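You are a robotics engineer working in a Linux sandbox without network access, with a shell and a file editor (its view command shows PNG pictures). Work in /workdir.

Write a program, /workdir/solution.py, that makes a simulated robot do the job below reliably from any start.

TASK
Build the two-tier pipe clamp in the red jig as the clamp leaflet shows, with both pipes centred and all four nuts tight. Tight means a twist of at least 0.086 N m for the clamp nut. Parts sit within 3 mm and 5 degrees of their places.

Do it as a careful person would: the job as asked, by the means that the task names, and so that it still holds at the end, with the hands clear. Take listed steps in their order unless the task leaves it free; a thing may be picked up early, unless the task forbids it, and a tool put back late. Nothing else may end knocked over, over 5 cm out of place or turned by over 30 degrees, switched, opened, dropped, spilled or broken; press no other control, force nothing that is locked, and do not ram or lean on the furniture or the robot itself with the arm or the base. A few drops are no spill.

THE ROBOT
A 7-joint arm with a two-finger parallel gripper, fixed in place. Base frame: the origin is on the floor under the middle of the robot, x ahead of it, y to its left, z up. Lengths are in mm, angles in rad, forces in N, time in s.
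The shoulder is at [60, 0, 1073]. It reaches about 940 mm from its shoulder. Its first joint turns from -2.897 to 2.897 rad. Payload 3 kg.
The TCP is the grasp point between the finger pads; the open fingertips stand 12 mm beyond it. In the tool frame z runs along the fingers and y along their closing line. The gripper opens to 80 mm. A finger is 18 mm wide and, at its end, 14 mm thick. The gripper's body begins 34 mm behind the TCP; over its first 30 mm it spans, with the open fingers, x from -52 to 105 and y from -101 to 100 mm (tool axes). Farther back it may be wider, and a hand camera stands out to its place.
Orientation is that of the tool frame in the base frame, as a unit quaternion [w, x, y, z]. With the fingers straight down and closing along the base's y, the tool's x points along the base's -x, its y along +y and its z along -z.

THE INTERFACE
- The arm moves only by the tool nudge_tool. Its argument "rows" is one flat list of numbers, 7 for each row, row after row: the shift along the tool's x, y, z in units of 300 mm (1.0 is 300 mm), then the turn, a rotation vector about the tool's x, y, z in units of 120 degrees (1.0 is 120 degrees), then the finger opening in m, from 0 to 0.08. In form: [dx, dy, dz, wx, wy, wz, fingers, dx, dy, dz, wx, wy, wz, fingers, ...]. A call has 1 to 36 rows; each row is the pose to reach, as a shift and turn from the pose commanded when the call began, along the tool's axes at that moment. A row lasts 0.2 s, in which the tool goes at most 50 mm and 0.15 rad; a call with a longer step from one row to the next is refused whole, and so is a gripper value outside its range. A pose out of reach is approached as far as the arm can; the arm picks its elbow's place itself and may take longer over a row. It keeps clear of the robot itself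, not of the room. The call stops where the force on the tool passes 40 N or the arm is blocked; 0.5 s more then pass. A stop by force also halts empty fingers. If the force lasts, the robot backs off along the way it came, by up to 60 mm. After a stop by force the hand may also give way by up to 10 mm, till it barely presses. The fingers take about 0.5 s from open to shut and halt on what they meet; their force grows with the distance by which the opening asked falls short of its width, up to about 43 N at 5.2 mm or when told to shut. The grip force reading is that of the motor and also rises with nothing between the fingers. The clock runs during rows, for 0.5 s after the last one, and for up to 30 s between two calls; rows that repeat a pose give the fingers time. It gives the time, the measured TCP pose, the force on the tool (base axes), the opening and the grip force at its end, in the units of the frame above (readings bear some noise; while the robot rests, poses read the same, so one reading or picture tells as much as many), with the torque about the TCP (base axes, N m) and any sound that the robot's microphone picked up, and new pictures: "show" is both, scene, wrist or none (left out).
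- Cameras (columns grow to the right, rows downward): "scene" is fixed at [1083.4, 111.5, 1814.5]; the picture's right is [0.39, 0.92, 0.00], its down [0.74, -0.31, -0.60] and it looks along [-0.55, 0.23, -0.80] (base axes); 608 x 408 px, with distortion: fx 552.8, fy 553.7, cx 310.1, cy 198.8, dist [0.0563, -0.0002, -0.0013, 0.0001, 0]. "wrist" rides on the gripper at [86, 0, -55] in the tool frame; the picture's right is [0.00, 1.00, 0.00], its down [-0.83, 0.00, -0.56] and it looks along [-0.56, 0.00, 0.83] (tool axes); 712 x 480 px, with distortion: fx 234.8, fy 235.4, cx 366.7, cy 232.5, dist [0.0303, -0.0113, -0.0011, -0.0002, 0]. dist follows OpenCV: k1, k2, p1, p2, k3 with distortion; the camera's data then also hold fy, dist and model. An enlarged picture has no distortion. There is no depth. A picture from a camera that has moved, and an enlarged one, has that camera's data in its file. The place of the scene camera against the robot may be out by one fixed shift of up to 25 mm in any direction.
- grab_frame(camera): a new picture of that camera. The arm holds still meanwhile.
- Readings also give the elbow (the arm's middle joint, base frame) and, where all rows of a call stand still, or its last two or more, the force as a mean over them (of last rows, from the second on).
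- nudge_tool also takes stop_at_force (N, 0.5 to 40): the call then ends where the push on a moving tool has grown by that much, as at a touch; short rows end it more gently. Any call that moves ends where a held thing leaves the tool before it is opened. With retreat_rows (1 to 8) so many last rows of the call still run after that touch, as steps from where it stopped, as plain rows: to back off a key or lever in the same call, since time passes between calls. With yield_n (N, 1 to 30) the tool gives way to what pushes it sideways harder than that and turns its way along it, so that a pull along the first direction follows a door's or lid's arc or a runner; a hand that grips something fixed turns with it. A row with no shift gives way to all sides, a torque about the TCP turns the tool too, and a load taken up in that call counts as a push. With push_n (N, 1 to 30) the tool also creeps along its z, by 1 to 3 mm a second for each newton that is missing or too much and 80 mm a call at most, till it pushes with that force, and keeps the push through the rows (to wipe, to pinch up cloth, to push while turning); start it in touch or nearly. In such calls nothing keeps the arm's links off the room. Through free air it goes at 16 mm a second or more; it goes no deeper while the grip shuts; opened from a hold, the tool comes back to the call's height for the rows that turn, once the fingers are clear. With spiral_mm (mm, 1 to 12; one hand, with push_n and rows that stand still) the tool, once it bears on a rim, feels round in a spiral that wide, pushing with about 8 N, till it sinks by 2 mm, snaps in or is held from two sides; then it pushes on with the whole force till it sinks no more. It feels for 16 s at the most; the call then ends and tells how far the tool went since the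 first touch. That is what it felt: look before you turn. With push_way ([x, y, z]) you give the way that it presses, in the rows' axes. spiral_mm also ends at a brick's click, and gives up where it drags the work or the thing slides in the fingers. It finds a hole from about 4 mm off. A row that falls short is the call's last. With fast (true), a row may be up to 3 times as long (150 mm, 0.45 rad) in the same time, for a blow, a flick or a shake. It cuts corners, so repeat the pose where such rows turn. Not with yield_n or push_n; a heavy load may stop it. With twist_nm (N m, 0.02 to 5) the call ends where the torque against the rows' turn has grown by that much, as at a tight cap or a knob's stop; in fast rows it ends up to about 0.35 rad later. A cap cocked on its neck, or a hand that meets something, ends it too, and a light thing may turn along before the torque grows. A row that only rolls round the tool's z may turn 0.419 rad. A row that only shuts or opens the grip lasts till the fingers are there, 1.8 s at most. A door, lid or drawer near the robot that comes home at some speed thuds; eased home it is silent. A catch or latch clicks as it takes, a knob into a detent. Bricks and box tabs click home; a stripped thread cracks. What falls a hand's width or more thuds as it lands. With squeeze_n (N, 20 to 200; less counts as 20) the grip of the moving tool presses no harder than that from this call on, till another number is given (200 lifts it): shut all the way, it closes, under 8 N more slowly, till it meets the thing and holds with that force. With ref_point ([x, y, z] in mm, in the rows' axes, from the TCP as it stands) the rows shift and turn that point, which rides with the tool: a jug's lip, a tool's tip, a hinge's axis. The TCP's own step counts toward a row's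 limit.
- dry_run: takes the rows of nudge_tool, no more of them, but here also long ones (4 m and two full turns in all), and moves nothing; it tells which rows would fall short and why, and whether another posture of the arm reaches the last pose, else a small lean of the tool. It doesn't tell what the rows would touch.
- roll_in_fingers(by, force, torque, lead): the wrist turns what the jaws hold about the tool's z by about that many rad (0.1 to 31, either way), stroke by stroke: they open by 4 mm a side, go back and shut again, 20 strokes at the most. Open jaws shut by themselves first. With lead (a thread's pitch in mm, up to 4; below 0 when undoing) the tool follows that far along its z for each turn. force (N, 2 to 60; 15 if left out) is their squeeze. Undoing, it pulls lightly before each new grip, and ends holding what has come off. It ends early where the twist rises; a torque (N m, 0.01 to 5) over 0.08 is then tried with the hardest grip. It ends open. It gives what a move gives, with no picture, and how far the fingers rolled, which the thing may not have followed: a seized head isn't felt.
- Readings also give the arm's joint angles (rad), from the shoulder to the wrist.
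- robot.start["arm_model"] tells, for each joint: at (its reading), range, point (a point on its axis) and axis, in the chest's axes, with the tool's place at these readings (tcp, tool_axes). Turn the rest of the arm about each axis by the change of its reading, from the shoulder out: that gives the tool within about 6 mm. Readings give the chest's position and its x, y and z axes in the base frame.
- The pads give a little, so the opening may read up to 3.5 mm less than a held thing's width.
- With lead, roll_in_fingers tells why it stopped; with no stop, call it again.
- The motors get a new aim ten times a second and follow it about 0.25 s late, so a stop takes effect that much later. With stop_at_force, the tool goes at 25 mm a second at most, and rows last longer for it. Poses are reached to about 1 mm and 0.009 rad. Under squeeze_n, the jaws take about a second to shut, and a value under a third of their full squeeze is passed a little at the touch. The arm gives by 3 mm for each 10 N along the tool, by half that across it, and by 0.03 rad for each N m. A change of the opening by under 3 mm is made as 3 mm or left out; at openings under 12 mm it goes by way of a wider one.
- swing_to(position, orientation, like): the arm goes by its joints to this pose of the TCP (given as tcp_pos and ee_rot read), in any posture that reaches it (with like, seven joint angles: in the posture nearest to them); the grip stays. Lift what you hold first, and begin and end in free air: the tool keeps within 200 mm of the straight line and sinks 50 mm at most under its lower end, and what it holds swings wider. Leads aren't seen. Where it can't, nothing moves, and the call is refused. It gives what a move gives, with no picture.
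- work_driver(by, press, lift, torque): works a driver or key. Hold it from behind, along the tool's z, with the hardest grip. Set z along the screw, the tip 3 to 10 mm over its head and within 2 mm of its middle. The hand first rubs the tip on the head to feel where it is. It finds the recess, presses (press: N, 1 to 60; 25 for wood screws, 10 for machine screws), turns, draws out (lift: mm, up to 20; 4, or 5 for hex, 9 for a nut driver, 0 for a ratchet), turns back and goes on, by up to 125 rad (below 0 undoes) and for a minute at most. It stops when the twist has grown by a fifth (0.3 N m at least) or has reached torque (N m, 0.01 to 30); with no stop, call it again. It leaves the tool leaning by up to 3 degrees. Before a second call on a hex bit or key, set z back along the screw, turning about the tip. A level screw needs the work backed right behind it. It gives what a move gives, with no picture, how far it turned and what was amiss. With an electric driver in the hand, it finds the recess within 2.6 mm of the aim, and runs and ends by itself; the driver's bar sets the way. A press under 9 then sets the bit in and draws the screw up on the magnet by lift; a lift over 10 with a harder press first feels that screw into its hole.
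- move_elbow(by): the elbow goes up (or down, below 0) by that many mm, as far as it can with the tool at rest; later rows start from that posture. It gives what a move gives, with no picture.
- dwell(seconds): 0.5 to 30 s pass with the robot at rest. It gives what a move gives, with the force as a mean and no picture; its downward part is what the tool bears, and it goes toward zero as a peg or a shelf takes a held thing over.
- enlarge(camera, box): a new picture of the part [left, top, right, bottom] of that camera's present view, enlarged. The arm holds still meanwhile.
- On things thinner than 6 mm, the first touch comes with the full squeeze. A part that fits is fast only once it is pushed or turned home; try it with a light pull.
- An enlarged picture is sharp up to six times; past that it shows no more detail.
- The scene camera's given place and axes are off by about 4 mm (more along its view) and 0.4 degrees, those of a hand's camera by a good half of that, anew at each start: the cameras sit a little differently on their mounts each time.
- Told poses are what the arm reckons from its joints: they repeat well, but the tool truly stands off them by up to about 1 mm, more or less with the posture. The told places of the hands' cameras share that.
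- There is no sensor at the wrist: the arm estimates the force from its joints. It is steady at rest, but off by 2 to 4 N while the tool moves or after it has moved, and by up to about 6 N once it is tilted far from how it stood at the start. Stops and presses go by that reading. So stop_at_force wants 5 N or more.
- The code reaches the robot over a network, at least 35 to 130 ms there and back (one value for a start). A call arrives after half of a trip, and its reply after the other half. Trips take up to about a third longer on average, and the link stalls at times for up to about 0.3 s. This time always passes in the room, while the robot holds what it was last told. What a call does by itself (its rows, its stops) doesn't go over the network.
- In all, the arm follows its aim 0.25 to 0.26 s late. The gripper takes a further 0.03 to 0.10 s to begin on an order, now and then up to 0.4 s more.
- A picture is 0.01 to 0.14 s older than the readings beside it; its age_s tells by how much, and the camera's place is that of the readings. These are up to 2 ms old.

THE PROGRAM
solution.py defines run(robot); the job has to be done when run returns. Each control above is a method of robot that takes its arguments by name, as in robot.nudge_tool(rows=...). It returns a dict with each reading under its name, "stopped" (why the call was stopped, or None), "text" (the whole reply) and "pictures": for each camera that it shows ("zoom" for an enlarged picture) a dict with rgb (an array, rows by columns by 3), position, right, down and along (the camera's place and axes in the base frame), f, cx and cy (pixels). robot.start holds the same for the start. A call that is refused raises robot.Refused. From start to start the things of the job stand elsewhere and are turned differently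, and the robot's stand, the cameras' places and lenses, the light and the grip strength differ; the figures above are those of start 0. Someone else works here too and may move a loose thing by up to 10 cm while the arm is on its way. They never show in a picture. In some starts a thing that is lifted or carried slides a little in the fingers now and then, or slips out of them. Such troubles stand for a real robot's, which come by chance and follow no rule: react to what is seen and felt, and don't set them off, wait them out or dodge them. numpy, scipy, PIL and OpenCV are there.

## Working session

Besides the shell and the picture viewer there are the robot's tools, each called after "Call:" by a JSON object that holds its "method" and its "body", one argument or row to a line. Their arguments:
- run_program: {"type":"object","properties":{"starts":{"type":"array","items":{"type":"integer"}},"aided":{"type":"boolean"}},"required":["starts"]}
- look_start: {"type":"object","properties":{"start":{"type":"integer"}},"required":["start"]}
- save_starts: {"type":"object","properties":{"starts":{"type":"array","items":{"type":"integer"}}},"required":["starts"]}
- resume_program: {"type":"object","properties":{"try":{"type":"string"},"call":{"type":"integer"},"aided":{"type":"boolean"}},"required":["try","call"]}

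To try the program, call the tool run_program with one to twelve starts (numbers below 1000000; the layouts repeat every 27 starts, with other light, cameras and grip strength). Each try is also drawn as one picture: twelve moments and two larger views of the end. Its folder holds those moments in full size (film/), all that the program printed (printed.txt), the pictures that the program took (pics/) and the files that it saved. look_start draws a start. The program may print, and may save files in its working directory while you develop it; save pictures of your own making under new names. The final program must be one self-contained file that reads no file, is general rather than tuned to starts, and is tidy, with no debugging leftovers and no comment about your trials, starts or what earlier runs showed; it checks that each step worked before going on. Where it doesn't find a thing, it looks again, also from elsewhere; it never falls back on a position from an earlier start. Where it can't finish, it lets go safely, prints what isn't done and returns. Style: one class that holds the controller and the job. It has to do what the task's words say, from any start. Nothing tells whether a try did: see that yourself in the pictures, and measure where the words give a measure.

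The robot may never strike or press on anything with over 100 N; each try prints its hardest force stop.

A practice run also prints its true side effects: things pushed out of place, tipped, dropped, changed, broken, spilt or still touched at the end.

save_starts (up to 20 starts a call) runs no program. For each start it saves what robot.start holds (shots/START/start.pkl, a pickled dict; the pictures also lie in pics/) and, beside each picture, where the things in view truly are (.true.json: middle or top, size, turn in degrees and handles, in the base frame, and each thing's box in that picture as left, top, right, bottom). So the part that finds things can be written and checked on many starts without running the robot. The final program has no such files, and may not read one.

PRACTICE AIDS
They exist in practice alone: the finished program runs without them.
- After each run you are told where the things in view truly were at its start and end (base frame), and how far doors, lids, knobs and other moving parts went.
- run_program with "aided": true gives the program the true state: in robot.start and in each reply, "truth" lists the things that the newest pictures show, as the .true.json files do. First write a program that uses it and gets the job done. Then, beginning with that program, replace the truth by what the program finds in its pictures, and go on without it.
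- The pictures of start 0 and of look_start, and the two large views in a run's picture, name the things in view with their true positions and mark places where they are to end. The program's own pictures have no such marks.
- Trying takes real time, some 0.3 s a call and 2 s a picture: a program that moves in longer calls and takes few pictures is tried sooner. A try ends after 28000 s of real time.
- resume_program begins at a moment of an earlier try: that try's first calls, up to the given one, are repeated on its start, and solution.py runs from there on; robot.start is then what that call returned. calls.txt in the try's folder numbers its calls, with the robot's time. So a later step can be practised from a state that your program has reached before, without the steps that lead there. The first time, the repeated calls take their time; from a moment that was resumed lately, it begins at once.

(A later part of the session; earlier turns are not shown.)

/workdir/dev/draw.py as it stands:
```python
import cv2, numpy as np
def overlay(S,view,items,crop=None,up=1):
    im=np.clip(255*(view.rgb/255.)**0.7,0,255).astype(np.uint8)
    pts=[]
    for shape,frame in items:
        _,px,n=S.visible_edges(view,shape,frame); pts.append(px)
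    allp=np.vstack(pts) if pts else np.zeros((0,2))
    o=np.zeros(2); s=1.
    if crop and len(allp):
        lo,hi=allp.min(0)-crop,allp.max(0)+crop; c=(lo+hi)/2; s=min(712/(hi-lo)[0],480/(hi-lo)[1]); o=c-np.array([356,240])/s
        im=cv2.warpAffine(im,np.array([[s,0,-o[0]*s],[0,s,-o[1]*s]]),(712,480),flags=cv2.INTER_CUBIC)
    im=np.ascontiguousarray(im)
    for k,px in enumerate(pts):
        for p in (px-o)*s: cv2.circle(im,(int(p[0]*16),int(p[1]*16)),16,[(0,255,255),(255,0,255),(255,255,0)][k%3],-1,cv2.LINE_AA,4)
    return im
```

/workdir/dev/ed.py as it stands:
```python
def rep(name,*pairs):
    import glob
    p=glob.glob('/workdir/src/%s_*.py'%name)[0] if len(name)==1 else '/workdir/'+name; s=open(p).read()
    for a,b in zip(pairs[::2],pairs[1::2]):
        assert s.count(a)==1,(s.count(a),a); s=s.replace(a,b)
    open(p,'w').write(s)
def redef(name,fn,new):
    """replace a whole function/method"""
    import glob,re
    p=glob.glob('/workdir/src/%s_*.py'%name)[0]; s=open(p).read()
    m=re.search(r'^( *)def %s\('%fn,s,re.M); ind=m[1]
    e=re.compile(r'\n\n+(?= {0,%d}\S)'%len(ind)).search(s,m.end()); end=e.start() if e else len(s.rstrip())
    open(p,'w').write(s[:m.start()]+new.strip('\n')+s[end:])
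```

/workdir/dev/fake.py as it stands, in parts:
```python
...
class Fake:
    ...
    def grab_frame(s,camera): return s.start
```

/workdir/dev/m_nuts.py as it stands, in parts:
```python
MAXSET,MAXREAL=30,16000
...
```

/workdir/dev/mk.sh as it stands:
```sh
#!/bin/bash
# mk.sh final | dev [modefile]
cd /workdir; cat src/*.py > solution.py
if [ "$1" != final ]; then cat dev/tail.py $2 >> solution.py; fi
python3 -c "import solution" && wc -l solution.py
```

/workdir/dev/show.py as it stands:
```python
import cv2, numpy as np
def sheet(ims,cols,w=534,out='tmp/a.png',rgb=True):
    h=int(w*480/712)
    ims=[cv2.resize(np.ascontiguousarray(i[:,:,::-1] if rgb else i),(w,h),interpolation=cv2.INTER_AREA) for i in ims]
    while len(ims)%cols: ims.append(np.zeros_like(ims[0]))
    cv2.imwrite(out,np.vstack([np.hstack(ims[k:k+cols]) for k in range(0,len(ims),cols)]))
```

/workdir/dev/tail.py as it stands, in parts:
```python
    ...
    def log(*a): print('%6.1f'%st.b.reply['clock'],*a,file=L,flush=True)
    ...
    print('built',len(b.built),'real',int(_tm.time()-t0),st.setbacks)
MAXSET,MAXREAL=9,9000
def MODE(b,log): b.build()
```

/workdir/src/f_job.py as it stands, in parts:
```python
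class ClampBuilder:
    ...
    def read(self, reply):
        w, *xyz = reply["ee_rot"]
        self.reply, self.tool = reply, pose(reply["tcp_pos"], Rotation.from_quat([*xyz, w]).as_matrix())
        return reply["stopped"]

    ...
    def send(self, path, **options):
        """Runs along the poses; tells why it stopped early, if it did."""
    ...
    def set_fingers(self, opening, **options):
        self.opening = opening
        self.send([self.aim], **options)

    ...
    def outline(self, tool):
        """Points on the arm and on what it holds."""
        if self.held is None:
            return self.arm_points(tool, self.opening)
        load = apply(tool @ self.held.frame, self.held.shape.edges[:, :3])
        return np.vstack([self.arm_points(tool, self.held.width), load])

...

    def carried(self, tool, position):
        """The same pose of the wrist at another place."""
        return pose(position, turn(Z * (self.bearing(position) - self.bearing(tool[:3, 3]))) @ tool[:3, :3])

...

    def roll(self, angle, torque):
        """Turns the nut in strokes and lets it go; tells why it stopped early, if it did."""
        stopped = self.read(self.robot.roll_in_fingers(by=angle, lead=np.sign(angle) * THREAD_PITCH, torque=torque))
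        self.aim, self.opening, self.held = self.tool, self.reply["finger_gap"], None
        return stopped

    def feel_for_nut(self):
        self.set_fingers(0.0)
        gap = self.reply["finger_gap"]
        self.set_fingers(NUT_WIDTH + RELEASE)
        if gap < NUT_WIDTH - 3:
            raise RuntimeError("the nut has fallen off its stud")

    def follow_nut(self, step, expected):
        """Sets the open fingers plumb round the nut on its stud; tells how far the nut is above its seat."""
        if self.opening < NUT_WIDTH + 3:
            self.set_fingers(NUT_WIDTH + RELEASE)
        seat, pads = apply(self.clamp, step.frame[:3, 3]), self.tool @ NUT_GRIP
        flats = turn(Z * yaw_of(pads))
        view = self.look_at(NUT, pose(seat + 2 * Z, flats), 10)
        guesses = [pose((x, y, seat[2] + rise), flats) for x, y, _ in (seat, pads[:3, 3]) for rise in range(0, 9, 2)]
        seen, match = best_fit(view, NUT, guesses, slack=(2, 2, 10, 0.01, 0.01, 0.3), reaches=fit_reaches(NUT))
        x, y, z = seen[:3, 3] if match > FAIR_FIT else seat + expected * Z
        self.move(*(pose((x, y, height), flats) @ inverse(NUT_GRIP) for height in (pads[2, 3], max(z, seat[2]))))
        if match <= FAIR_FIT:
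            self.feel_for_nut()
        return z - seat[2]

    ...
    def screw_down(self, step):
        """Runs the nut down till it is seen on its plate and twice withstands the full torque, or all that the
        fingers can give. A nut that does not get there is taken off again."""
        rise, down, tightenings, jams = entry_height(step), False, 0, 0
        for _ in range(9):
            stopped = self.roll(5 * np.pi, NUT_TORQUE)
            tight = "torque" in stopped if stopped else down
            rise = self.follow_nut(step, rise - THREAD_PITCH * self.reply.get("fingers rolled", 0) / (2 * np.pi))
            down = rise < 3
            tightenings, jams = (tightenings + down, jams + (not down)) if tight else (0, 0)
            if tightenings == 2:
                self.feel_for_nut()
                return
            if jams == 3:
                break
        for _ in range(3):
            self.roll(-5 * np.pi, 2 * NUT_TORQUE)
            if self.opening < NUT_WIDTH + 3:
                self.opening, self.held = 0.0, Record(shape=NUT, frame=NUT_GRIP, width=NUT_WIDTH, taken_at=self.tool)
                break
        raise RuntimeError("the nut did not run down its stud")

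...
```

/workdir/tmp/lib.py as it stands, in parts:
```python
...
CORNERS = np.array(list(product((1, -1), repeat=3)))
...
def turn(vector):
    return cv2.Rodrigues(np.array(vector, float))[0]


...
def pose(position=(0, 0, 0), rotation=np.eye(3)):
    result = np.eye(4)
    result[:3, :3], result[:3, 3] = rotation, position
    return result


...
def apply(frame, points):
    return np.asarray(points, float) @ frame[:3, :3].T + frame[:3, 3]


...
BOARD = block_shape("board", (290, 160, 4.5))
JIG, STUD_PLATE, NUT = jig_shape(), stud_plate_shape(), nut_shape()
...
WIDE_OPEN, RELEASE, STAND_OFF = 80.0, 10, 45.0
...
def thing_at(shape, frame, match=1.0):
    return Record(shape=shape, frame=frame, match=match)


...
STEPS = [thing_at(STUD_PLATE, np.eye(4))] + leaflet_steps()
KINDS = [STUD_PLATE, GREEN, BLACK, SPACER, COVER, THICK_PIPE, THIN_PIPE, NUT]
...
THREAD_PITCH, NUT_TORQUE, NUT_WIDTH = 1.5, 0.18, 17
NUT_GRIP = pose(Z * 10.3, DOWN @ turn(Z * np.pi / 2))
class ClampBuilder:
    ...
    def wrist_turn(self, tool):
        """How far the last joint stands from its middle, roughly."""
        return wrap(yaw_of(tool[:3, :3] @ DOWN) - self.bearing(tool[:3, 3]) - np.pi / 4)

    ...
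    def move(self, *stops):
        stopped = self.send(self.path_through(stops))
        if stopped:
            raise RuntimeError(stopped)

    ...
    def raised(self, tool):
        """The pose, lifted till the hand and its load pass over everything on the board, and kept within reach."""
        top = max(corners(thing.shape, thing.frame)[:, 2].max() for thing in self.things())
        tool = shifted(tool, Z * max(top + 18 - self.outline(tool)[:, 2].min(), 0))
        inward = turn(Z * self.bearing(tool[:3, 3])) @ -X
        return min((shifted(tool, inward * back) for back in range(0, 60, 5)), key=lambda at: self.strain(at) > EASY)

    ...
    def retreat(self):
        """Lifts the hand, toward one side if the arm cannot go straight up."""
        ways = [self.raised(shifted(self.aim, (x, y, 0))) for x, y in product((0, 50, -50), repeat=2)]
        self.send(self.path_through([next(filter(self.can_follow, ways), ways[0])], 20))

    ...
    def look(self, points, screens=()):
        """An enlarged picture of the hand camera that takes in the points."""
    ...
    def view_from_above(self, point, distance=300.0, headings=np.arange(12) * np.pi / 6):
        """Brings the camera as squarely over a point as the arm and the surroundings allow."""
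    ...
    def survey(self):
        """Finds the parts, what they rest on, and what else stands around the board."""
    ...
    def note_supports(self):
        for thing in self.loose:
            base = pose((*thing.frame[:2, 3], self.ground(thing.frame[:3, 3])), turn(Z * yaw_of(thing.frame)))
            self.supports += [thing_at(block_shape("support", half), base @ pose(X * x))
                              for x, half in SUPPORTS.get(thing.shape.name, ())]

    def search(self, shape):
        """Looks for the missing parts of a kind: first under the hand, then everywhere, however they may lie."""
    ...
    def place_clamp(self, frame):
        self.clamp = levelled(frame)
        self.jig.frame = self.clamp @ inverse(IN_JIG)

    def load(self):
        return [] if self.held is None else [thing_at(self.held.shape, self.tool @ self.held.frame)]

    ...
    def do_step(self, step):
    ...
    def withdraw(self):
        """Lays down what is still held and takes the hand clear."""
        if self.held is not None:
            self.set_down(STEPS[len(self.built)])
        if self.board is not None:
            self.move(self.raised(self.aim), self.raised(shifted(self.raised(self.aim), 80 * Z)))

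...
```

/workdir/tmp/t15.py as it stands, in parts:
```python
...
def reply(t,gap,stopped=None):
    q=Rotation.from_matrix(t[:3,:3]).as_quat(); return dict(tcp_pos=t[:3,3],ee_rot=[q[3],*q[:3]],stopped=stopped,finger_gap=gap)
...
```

```bash
cd /workdir && grep -h "call roll_in" runs/*/log.txt | sed -E "s/.*'by': (-?)[0-9.]+.*\} -> (.*) t [0-9.]+ tcp.* gap ([0-9]+).*/\1 | \2 | gap \3/" | sort | uniq -c | sort -rn | head -30; grep "come off" runs/*/log.txt | sed -E "s/:.*held t/ /" | cut -c1-170; cat dev/exp4.py | head -50; cat dev/common.py
```

```text
    369  | the twist at the wrist rose to the torque asked for | gap 26
    199  |  | gap 26
     61  | the twist at the wrist rose to the torque asked for | gap 27
     22  | None | gap 26
     10 - | it has come off its thread and is still held | gap 16
      6 - |  | gap 27
      6  |  | gap 27
      5 - |  | gap 26
      1  | the grip shut on nothing | gap 0
runs/025_start111/log.txt  862.1 tcp [297.2, 677.4, 881.7] F [0.8, 0.5, -0.7] T [-0.13, 0.09, -0.12] gap 16.4 q7 -3.187
runs/025_start112/log.txt  790.9 tcp [251.6, 620.6, 881.4] F [-0.6, -0.8, 1.2] T [-0.08, 0.0, -0.13] gap 16.6 q7 -3.042
runs/025_start113/log.txt  765.0 tcp [186.4, 418.7, 883.7] F [0.6, -0.6, -0.6] T [0.08, 0.0, 0.03] gap 16.4 q7 -3.166
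runs/025_start114/log.txt  868.6 tcp [397.8, 544.3, 880.8] F [0.9, -1.8, -2.9] T [0.1, 0.24, 0.01] gap 16.6 q7 -3.309
runs/025_start116/log.txt  766.3 tcp [187.1, 522.1, 882.0] F [0.0, -2.5, -2.8] T [0.27, 0.08, -0.14] gap 16.4 q7 -2.758
runs/025_start117/log.txt  815.6 tcp [233.4, 498.7, 881.4] F [0.8, -1.4, -0.2] T [-0.08, 0.17, -0.11] gap 16.4 q7 -2.988
runs/026_start121/log.txt  797.6 tcp [364.2, 580.2, 885.9] F [1.4, -0.3, -0.3] T [-0.05, 0.12, -0.04] gap 16.5 q7 -3.335
runs/030_start146/log.txt  1208.6 tcp [431.0, 396.6, 881.9] F [1.9, -0.7, -0.8] T [0.17, 0.36, -0.16] gap 16.3 q7 -3.253
runs/030_start148/log.txt  879.5 tcp [466.6, 534.9, 883.2] F [0.5, -0.3, -1.1] T [0.19, 0.04, -0.18] gap 16.3 q7 -3.368
runs/030_start150/log.txt  1300.5 tcp [252.9, 576.9, 882.8] F [-0.9, 2.7, -1.9] T [-0.34, -0.06, -0.04] gap 16.3 q7 -3.431
import numpy as np, cv2
def run(robot):
    st=dict(a=0.,n=0)
    def go(d,gap,n=3):
        r=robot.nudge_tool(rows=[0,0,0,0,0,d/np.radians(120),gap/1000]*n); st['a']+=d
        return r
    def sweep(name,d,k,gap,limit=9,ref=0):
        out=[]
        for _ in range(k):
            r=go(d,gap); out.append('%.2f:%.2f%s'%(st['a'],r['ft_torque'][2],'' if gap else '/%.1f'%r['finger_gap']))
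            if 'heard' in r['text']: out.append('HEARD')
            if abs(r['ft_torque'][2]-ref)>limit: break
        print(name,' '.join(out)); return r['ft_torque'][2]
    def see():
        go(0,27,1); r=robot.enlarge(camera='wrist',box=[307,120,426,200]); st['n']+=1
        cv2.imwrite('n%d.png'%st['n'],r['pictures']['zoom']['rgb'][:,:,::-1])
        print('see',st['n'],[ {k:t[k] for k in t if k in('middle','turn','turned','turn_deg')} for t in r.get('truth',[]) if 'nut' in str(t.get('name',''))][:1] if isinstance(r.get('truth'),list) else '')
    see()
    m=sweep('air-',-.03,4,27); p=sweep('air+',.03,3,27)
    go(0,0,1); sweep('on+',.015,14,0,.33,p); see()
    go(0,0,1); sweep('on-',-.05,16,0); see()
    go(0,0,1); sweep('on+',.04,24,0,.3,p); see()
import sys,pickle,time,glob,os; sys.path.insert(0,'/workdir/dev'); sys.path.insert(0,'/workdir/tmp')
os.environ['OMP_NUM_THREADS']=os.environ['OPENBLAS_NUM_THREADS']='1'
src=''.join(open(f).read() for f in sorted(glob.glob('/workdir/src/*.py')))
if not os.path.exists('/workdir/tmp/lib.py') or open('/workdir/tmp/lib.py').read()!=src: open('/workdir/tmp/lib.py','w').write(src)
import numpy as np, lib as S, cv2
from lib import *
from draw import overlay
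from show import sheet
cv2.setNumThreads(1)
np.set_printoptions(precision=2,suppress=True,linewidth=200)
def load(n):
    d=pickle.load(open(f'/workdir/data/{n}.pkl','rb')); d['C']=pickle.load(open('/workdir/data/cal.pkl','rb'))[n]
    d['start']=pickle.load(open(f'/workdir/shots/{n}/start.pkl','rb')); return d
BYNAME={s.name:s for s in KINDS+[JIG,BOARD,PALM]}
def loadv(run,start,n):
    d=pickle.load(open('/workdir/runs/%03d_start%d/v%03d.pkl'%(run,start,n),'rb')); return unpack(d)
def unpack(d):
    c=d['camera']; rgb=cv2.imdecode(d['png'],1)
    v=make_view(dict(rgb=rgb,position=c[:3,3],right=c[:3,0],down=c[:3,1],along=c[:3,2],f=d['focal'][0],fy=d['focal'][1],cx=d['centre'][0]+.5,cy=d['centre'][1]+.5))
    v.screens=[thing_at(BYNAME[k] if isinstance(k,str) else hand_shape(round(k)),f) for k,f in d['screens'] if k!='support']
    if v.screens and not any(k=='palm' for k,f in d['screens']): v.screens.insert(1,thing_at(PALM,v.screens[0].frame@pose(Z*-54)))
    v.shape=BYNAME.get(d['shape']); v.guess=d['guess']; v.result=d['result']; return v
def builder(run,start,built=0):
    d=pickle.load(open('/workdir/runs/%03d_start%d/survey.pkl'%(run,start),'rb'))
    b=ClampBuilder(Record(start=pickle.load(open('/workdir/shots/%d/start.pkl'%(start%27),'rb'))))
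    b.board,b.jig=thing_at(BOARD,d['board']),thing_at(JIG,d['jig']); b.clamp=d['jig']@IN_JIG; b.clutter=d['clutter'].astype(float); b.correction=d['correction']
    b.loose=[thing_at(BYNAME[n],f,m) for n,f,m in d['loose']]; b.note_supports()
    for s in STEPS[:built]:
        p=[x for x in b.loose if x.shape is s.shape]
        if p and s.shape is not NUT: b.forget(min(p,key=lambda x:-x.frame[2,2]*s.frame[2,2]))
        b.built.append(s)
    return b
def mapimg(b):
    im=cv2.applyColorMap(np.clip(b.clutter*3,0,255).astype(np.uint8),cv2.COLORMAP_JET)[:,:,::-1].copy(); im[b.clutter==0]=200
    for t in b.things():
        p=((local(b.board.frame,corners(t.shape,t.frame))[:,:2]+MAP_HALF)/CELL).astype(np.int32); cv2.polylines(im,[cv2.convexHull(p)],1,(0,0,0))
    cv2.circle(im,tuple(((local(b.board.frame,b.shoulder)[:2]+MAP_HALF)/CELL).astype(int)),400,(255,255,255))
    return im[::-1]
def tilt_of(f): return np.arccos(np.clip(f[2,2],-1,1))
def loadp(run,start,n,C=np.eye(4)):
    import json
    p='/workdir/runs/%03d_start%d/pics/%03d_zoom'%(run,start,n); d=json.load(open(p+'.json')); d['rgb']=cv2.imread(p+'.png')[:,:,::-1]; return make_view(d,C)
```

```bash
cd /workdir && cat > tmp/t21.py <<'EOF'
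import re,glob,numpy as np,pickle,os
out=[]
for f in sorted(glob.glob('runs/0[23]*/log.txt')):
    last=None
    for l in open(f):
        m=re.search(r"roll_in_fingers \{'by': (-?[\d.]+).* tcp \[(.*?)\].* q7 (-?[\d.]+)",l)
        if m: last=(-float(m.group(3))-np.pi/4,np.array(m.group(2).split(','),float))
        m=re.search(r" v(\d+) (best_fit|fit) nut",l)
        if m and last:
            p=os.path.dirname(f)+'/v%03d.pkl'%int(m.group(1))
            if os.path.exists(p):
                c=pickle.load(open(p,'rb'))['camera']; r=c[:3,0]
                est=np.arctan2(r[1],r[0])-np.pi/2-np.arctan2(last[1][1],last[1][0]-60)-np.pi/4
                est=last[0]+(est-last[0]+np.pi)%(2*np.pi)-np.pi
                out.append((last[0],est))
            last=None
a=np.array(out); a=a[a[:,0].argsort()]
print(len(a)); print(a[:30].round(2).tolist())
EOF
python3 tmp/t21.py
```

```text
509
[[-2.7, -2.69], [-2.57, -2.45], [-2.56, -2.45], [-2.54, -2.45], [-2.54, -2.52], [-2.53, -2.46], [-2.53, -2.41], [-2.52, -2.41], [-2.51, -2.42], [-2.51, -2.41], [-2.5, -2.43], [-2.5, -2.46], [-2.5, -2.42], [-2.5, -2.41], [-2.5, -2.43], [-2.49, -2.43], [-2.49, -2.39], [-2.49, -2.44], [-2.48, -2.46], [-2.48, -2.4], [-2.48, -2.42], [-2.48, -2.46], [-2.47, -2.47], [-2.47, -2.52], [-2.46, -2.44], [-2.45, -2.46], [-2.44, -2.39], [-2.44, -2.46], [-2.43, -3.2], [-2.43, -0.25]]
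```

```bash
cd /workdir && cat dev/ed.py && cat > tmp/e30.py <<'EOF'
import sys; sys.path.insert(0,'/workdir/dev')
from ed import *
rep('f','''    def carried(self, tool, position):
''','''    def unwind(self):
        """Turns the last joint back from an end of its range, where the hand's pose does not tell which end it is."""
        turned = self.reply["joint angles"][-1] + np.pi / 4
        if abs(turned) > 2.2:
            self.send([self.aim @ pose(rotation=turn(Z * -np.sign(turned) * row * np.pi / 24)) for row in range(1, 9)])

    def carried(self, tool, position):
''')
redef('f','roll','''    def roll(self, angle, torque):
        """Turns the nut in strokes and lets it go, unless it has come off; tells why it stopped and after what turn."""
        stopped = self.read(self.robot.roll_in_fingers(by=angle, lead=np.sign(angle) * THREAD_PITCH, torque=torque))
        rolled = self.reply.get("fingers rolled", 0)
        self.aim, self.opening, self.held = self.tool, self.reply["finger_gap"], None
        if stopped and "come off" in stopped:
            self.opening, self.held = 0.0, Record(shape=NUT, frame=NUT_GRIP, width=NUT_WIDTH, taken_at=self.tool)
        elif self.opening < NUT_WIDTH + 3:
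            self.set_fingers(NUT_WIDTH + RELEASE)
        self.unwind()
        return stopped, rolled
''')
rep('f','''        if self.opening < NUT_WIDTH + 3:
            self.set_fingers(NUT_WIDTH + RELEASE)
        seat, pads''','''        seat, pads''',
'''            stopped = self.roll(5 * np.pi, NUT_TORQUE)
''','''            stopped, rolled = self.roll(5 * np.pi, NUT_TORQUE)
''',
'''THREAD_PITCH * self.reply.get("fingers rolled", 0) / (2 * np.pi))''','''THREAD_PITCH * rolled / (2 * np.pi))''',
'''            self.roll(-5 * np.pi, 2 * NUT_TORQUE)
            if self.opening < NUT_WIDTH + 3:
                self.opening, self.held = 0.0, Record(shape=NUT, frame=NUT_GRIP, width=NUT_WIDTH, taken_at=self.tool)
                break
''','''            if self.held is None:
                self.roll(-5 * np.pi, 2 * NUT_TORQUE)
''')
EOF
python3 tmp/e30.py; grep -n "def roll" -A75 src/f_job.py
```

```text
def rep(name,*pairs):
    import glob
    p=glob.glob('/workdir/src/%s_*.py'%name)[0] if len(name)==1 else '/workdir/'+name; s=open(p).read()
    for a,b in zip(pairs[::2],pairs[1::2]):
        assert s.count(a)==1,(s.count(a),a); s=s.replace(a,b)
    open(p,'w').write(s)
def redef(name,fn,new):
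    """replace a whole function/method"""
    import glob,re
    p=glob.glob('/workdir/src/%s_*.py'%name)[0]; s=open(p).read()
    m=re.search(r'^( *)def %s\('%fn,s,re.M); ind=m[1]
    e=re.compile(r'\n\n+(?= {0,%d}\S)'%len(ind)).search(s,m.end()); end=e.start() if e else len(s.rstrip())
    open(p,'w').write(s[:m.start()]+new.strip('\n')+s[end:])
740:    def roll(self, angle, torque):
741-        """Turns the nut in strokes and lets it go, unless it has come off; tells why it stopped and after what turn."""
742-        stopped = self.read(self.robot.roll_in_fingers(by=angle, lead=np.sign(angle) * THREAD_PITCH, torque=torque))
743-        rolled = self.reply.get("fingers rolled", 0)
744-        self.aim, self.opening, self.held = self.tool, self.reply["finger_gap"], None
745-        if stopped and "come off" in stopped:
746-            self.opening, self.held = 0.0, Record(shape=NUT, frame=NUT_GRIP, width=NUT_WIDTH, taken_at=self.tool)
747-        elif self.opening < NUT_WIDTH + 3:
748-            self.set_fingers(NUT_WIDTH + RELEASE)
749-        self.unwind()
750-        return stopped, rolled
751-
752-    def feel_for_nut(self):
753-        self.set_fingers(0.0)
754-        gap = self.reply["finger_gap"]
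755-        self.set_fingers(NUT_WIDTH + RELEASE)
756-        if gap < NUT_WIDTH - 3:
757-            raise RuntimeError("the nut has fallen off its stud")
758-
759-    def follow_nut(self, step, expected):
760-        """Sets the open fingers plumb round the nut on its stud; tells how far the nut is above its seat."""
761-        seat, pads = apply(self.clamp, step.frame[:3, 3]), self.tool @ NUT_GRIP
762-        flats = turn(Z * yaw_of(pads))
763-        view = self.look_at(NUT, pose(seat + 2 * Z, flats), 10)
764-        guesses = [pose((x, y, seat[2] + rise), flats) for x, y, _ in (seat, pads[:3, 3]) for rise in range(0, 9, 2)]
765-        seen, match = best_fit(view, NUT, guesses, slack=(2, 2, 10, 0.01, 0.01, 0.3), reaches=fit_reaches(NUT))
766-        x, y, z = seen[:3, 3] if match > FAIR_FIT else seat + expected * Z
767-        self.move(*(pose((x, y, height), flats) @ inverse(NUT_GRIP) for height in (pads[2, 3], max(z, seat[2]))))
768-        if match <= FAIR_FIT:
769-            self.feel_for_nut()
770-        return z - seat[2]
771-
772-    def return_to_nut(self, nut, step):
773-        """Goes back to a nut that is on its stud already; lifting it might lift the whole clamp."""
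774-        self.forget(nut)
775-        headings = yaw_of(nut.frame) + np.pi / 2 + np.arange(6) * NUT.period
776-        if not self.travel(min((hand_pose(nut.frame[:3, 3] + 30 * Z, way) for way in headings), key=self.effort)):
777-            raise RuntimeError("the arm cannot reach the nut on its stud")
778-        self.set_fingers(NUT_WIDTH + RELEASE)
779-        self.measure_clamp(nut)
780-        self.follow_nut(step, 0)
781-
782-    def screw_down(self, step):
783-        """Runs the nut down till it is seen on its plate and twice withstands the full torque, or all that the
784-        fingers can give. A nut that does not get there is taken off again."""
785-        rise, down, tightenings, jams = entry_height(step), False, 0, 0
786-        for _ in range(9):
787-            stopped, rolled = self.roll(5 * np.pi, NUT_TORQUE)
788-            tight = "torque" in stopped if stopped else down
789-            rise = self.follow_nut(step, rise - THREAD_PITCH * rolled / (2 * np.pi))
790-            down = rise < 3
791-            tightenings, jams = (tightenings + down, jams + (not down)) if tight else (0, 0)
792-            if tightenings == 2:
793-                self.feel_for_nut()
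794-                return
795-            if jams == 3:
796-                break
797-        for _ in range(3):
798-            if self.held is None:
799-                self.roll(-5 * np.pi, 2 * NUT_TORQUE)
800-        raise RuntimeError("the nut did not run down its stud")
801-
802-    # ------------------------------------------------------------ the job
803-
804-    def try_step(self, step):
805-        """Takes a part, fits it and checks it, going on from whatever the hand holds."""
806-        def over_its_place(frame):
807-            return norm((frame - self.clamp @ step.frame)[:2, 3]) < 9
808-
809-        if self.held is not None and self.is_empty():
810-            may_sit = over_its_place(self.let_go()) and not step.shape.round and step.shape is not NUT
811-            if may_sit and self.seating(step) is not None:
812-                return
813-        if self.held is None:
814-            part = self.choose(step)
815-            if part.shape is NUT and over_its_place(part.frame):
```

```bash
cd /workdir && cat > tmp/mkres.py <<'EOF'
import pickle,zlib,base64,numpy as np
d=pickle.load(open('/workdir/runs/030_start150/survey.pkl','rb'))
d=dict(loose=[(n,f.tolist(),float(m)) for n,f,m in d['loose']],jig=d['jig'].tolist(),board=d['board'].tolist(),correction=d['correction'].tolist(),clutter=(d['clutter'].shape,np.clip(d['clutter'],0,255).round().astype(np.uint8).tobytes()),
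       clamp=pickle.load(open('/workdir/runs/030_start150/v202.pkl','rb'))['result'][0].tolist())
blob=base64.b64encode(zlib.compress(pickle.dumps(d,2),9)).decode()
open('/workdir/dev/m_res150.py','w').write('''MAXSET,MAXREAL=9,9000
_run=run
def run(robot):
    robot.start['pictures']=robot.grab_frame(camera='wrist')['pictures']; robot.start.setdefault('arm_model',{'point':[[60,0,0]]})
    _run(robot)
def MODE(b,log):
    import zlib,base64
    d=_pk.loads(zlib.decompress(base64.b64decode(BLOB))); N={s.name:s for s in KINDS}
    b.board,b.jig=thing_at(BOARD,np.array(d['board'])),thing_at(JIG,np.array(d['jig'])); b.place_clamp(np.array(d['clamp']))
    b.clutter=np.frombuffer(d['clutter'][1],np.uint8).reshape(d['clutter'][0]).astype(float); b.correction=np.array(d['correction'])
    b.loose=[thing_at(N[n],np.array(f),m) for n,f,m in d['loose']]; b.note_supports(); b.loose=[]; b.built=STEPS[:18]
    un=b.unwind
    def un2():
        a=b.wrist_turn(b.tool),np.array(b.reply['joint angles']).round(2).tolist(); un(); print('unwind %.2f'%a[0],a[1],'-> %.2f'%b.wrist_turn(b.tool),b.reply['joint angles'][6],b.reply['finger_gap'])
    b.unwind=un2
    for _ in range(3):
        if b.held is None: b.roll(-5*np.pi,2*NUT_TORQUE)
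    b.retreat(); b.do_step(STEPS[18])
    b.move(b.raised(b.aim)); b.view_from_above(b.clamp[:3,3],200); b.look(apply(b.clamp,CORNERS*(100,50,50))); b.withdraw()
BLOB=%r
'''.replace('%r',repr(blob)))
print(len(blob))
EOF
python3 tmp/mkres.py; python3 -c "
import pickle,glob
s=pickle.load(open(sorted(glob.glob('/workdir/shots/*/start.pkl'))[0],'rb')); print(s['arm_model']['point'][0], s['chest position'])"; dev/mk.sh dev dev/m_res150.py
```

```text
15972
[60.0, 0.0, 0.0] [0.2, 0.1, 1072.9]
1782 solution.py
```

Call:
{"method": "resume_program", "body": {
  "try": "030_start150",
  "call": 698
}}

```text
start 150: the program ran to its end; ended at 1478 s after 72 calls; force stops 0; side effects: none; picture: runs/031_start150/film.png
truly, at the start (base frame, mm): red clamp jig middle [303.0, 559.0, 760.0], turned 4.0 degrees; stud plate middle [296.0, 669.0, 807.0], turned 4.0 degrees; green half shell middle [289.0, 387.0, 756.0], turned 117.0 degrees; green half shell middle [-33.0, 518.0, 750.0], turned -2.0 degrees; thick steel pipe middle [311.0, 445.0, 761.0], turned -87.0 degrees; green half shell middle [56.0, 433.0, 759.0], turned 4.0 degrees; green half shell middle [169.0, 546.0, 759.0], turned 4.0 degrees; gold spacer plate middle [445.0, 458.0, 759.0], turned 4.0 degrees; gold spacer plate middle [505.0, 462.0, 759.0], turned 4.0 degrees; black half shell middle [-31.0, 626.0, 748.0], turned 106.0 degrees; black half shell middle [103.0, 541.0, 757.0], turned 115.0 degrees; thin steel pipe middle [485.0, 682.0, 758.0], turned 94.0 degrees; black half shell middle [162.0, 650.0, 757.0], turned 4.0 degrees; black half shell middle [102.0, 646.0, 757.0], turned 4.0 degrees; silver cover plate middle [438.0, 558.0, 760.0], turned 4.0 degrees;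 silver cover plate middle [498.0, 562.0, 760.0], turned 4.0 degrees
truly, at the end (base frame, mm): red clamp jig middle [303.0, 559.0, 760.0], turned 4.0 degrees; stud plate middle [303.0, 559.0, 815.0], turned 3.0 degrees; green half shell middle [354.0, 562.0, 782.0], turned 4.0 degrees; green half shell middle [253.0, 555.0, 782.0], turned 4.0 degrees; thick steel pipe middle [303.0, 558.0, 791.0], turned -86.0 degrees; green half shell middle [254.0, 555.0, 802.0], turned 4.0 degrees; green half shell middle [354.0, 562.0, 802.0], turned 4.0 degrees; gold spacer plate middle [354.0, 561.0, 814.0], turned 4.0 degrees; gold spacer plate middle [253.0, 556.0, 814.0], turned 4.0 degrees; black half shell middle [253.0, 555.0, 824.0], turned -176.0 degrees; black half shell middle [353.0, 562.0, 824.0], turned 4.0 degrees; thin steel pipe middle [303.0, 559.0, 831.0], turned -86.0 degrees; black half shell middle [353.0, 562.0, 840.0], turned 3.0 degrees; black half shell middle [254.0, 555.0, 840.0], turned 4.0 degrees; silver cover plate middle [354.0, 562.0, 851.0], turned 4.0 degrees; silver cover plate middle [254.0, 556.0, 851.0], turned 4.0 degrees
unwind -3.10 [0.3, 0.78, 1.05, 1.94, -0.85, 0.95, -3.44] -> 2.14 -2.482 16.3
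Going for the nut again: the nut could not be fitted as it was held.
Going for the nut again: the nut could not be fitted as it was held.
unwind -1.44 [1.16, 0.45, 0.09, 2.0, -0.05, 0.69, 0.7] -> -1.44 0.695 26.2
unwind -0.44 [1.06, 0.46, 0.19, 2.0, -0.13, 0.67, -0.26] -> -0.44 -0.257 26.2
unwind -0.49 [1.07, 0.46, 0.18, 2.0, -0.13, 0.69, -0.2] -> -0.49 -0.204 26.2
built 19 real 1205 ['18:staged', '18:staged']
```

```bash
cd /workdir; ls runs/031_start150/pics | grep png | tail -2; grep -v DRY runs/031_start150/log.txt | tail -16 | cut -c1-220; cp runs/031_start150/pics/$(ls runs/031_start150/pics | grep png | tail -1) tmp/a.png
```

```text
822_zoom.png
829_zoom.png
1341.4   v7 best_fit nut m0.68 d [-0.  0.  0.] a0.0 at [ 1.4 -0.2 10.5] y90.1 t179.6
1341.4   v8 fit stud plate m0.58 d [0.3 0.3 0.1] a0.0 at [303.  559.  814.3] y4.1 t0.0
1341.4   v8 best_fit stud plate m0.58 d [0. 0. 0.] a0.0 at [303.  559.  814.3] y4.1 t0.0
1346.0    call nudge_tool {'stop_at_force': 6.0} -> stopped in row 2: the force on the tool changed by as much as was aske t 1347.6 tcp [250.7, 576.8, 876.4] F [0.5, 1.1, 1.9] T [-0.05, 0.09, 0.08] gap 16.3 q7 -2.084
1347.6   felt short 2.2 F [0.5, 1.1, 1.9]
1347.6  lowered [ 0.1 -0.1  7.6] y-59.9 t0.3 fall 0 F [0.5, 1.1, 1.9]
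1347.6    call roll_in_fingers {'by': 15.707963267948966, 'lead': np.float64(1.5), 'torque': 0.18} ->  t 1396.0 tcp [252.0, 577.7, 873.2] F [0.1, 1.5, -1.6] T [-0.2, 0.01, 0.05] gap 26.2 q7 0.695
1347.6    TEXT ['fingers rolled: 15.708']
1396.0   v9 best_fit nut m0.77 d [ 0.3 -0.5  3.9] a0.4 at [251.8 577.4 862.2] y124.0 t0.4
1397.3    call roll_in_fingers {'by': 15.707963267948966, 'lead': np.float64(1.5), 'torque': 0.18} -> the twist at the wrist rose to the torque asked for t 1459.4 tcp [252.0, 578.1, 868.9] F [-0.4, 0.6, 0.5] T [0.06, -0.
1397.3    TEXT ['fingers rolled: 14.591']
1459.4   v10 best_fit nut m0.75 d [ 1.  -0.2  0.3] a0.9 at [252.5 577.7 858.6] y-179.7 t0.4
1460.8    call roll_in_fingers {'by': 15.707963267948966, 'lead': np.float64(1.5), 'torque': 0.18} -> the twist at the wrist rose to the torque asked for t 1470.8 tcp [252.7, 577.9, 869.0] F [-0.1, 0.3, -0.9] T [-0.02, -
1460.8    TEXT ['fingers rolled: 0.035']
1470.8   v11 best_fit nut m0.72 d [ 1.3 -0.1  0.5] a1.2 at [252.8 577.8 858.9] y179.3 t0.3
1474.1 DONE 19 nut cpu 5.7 real 1202
```

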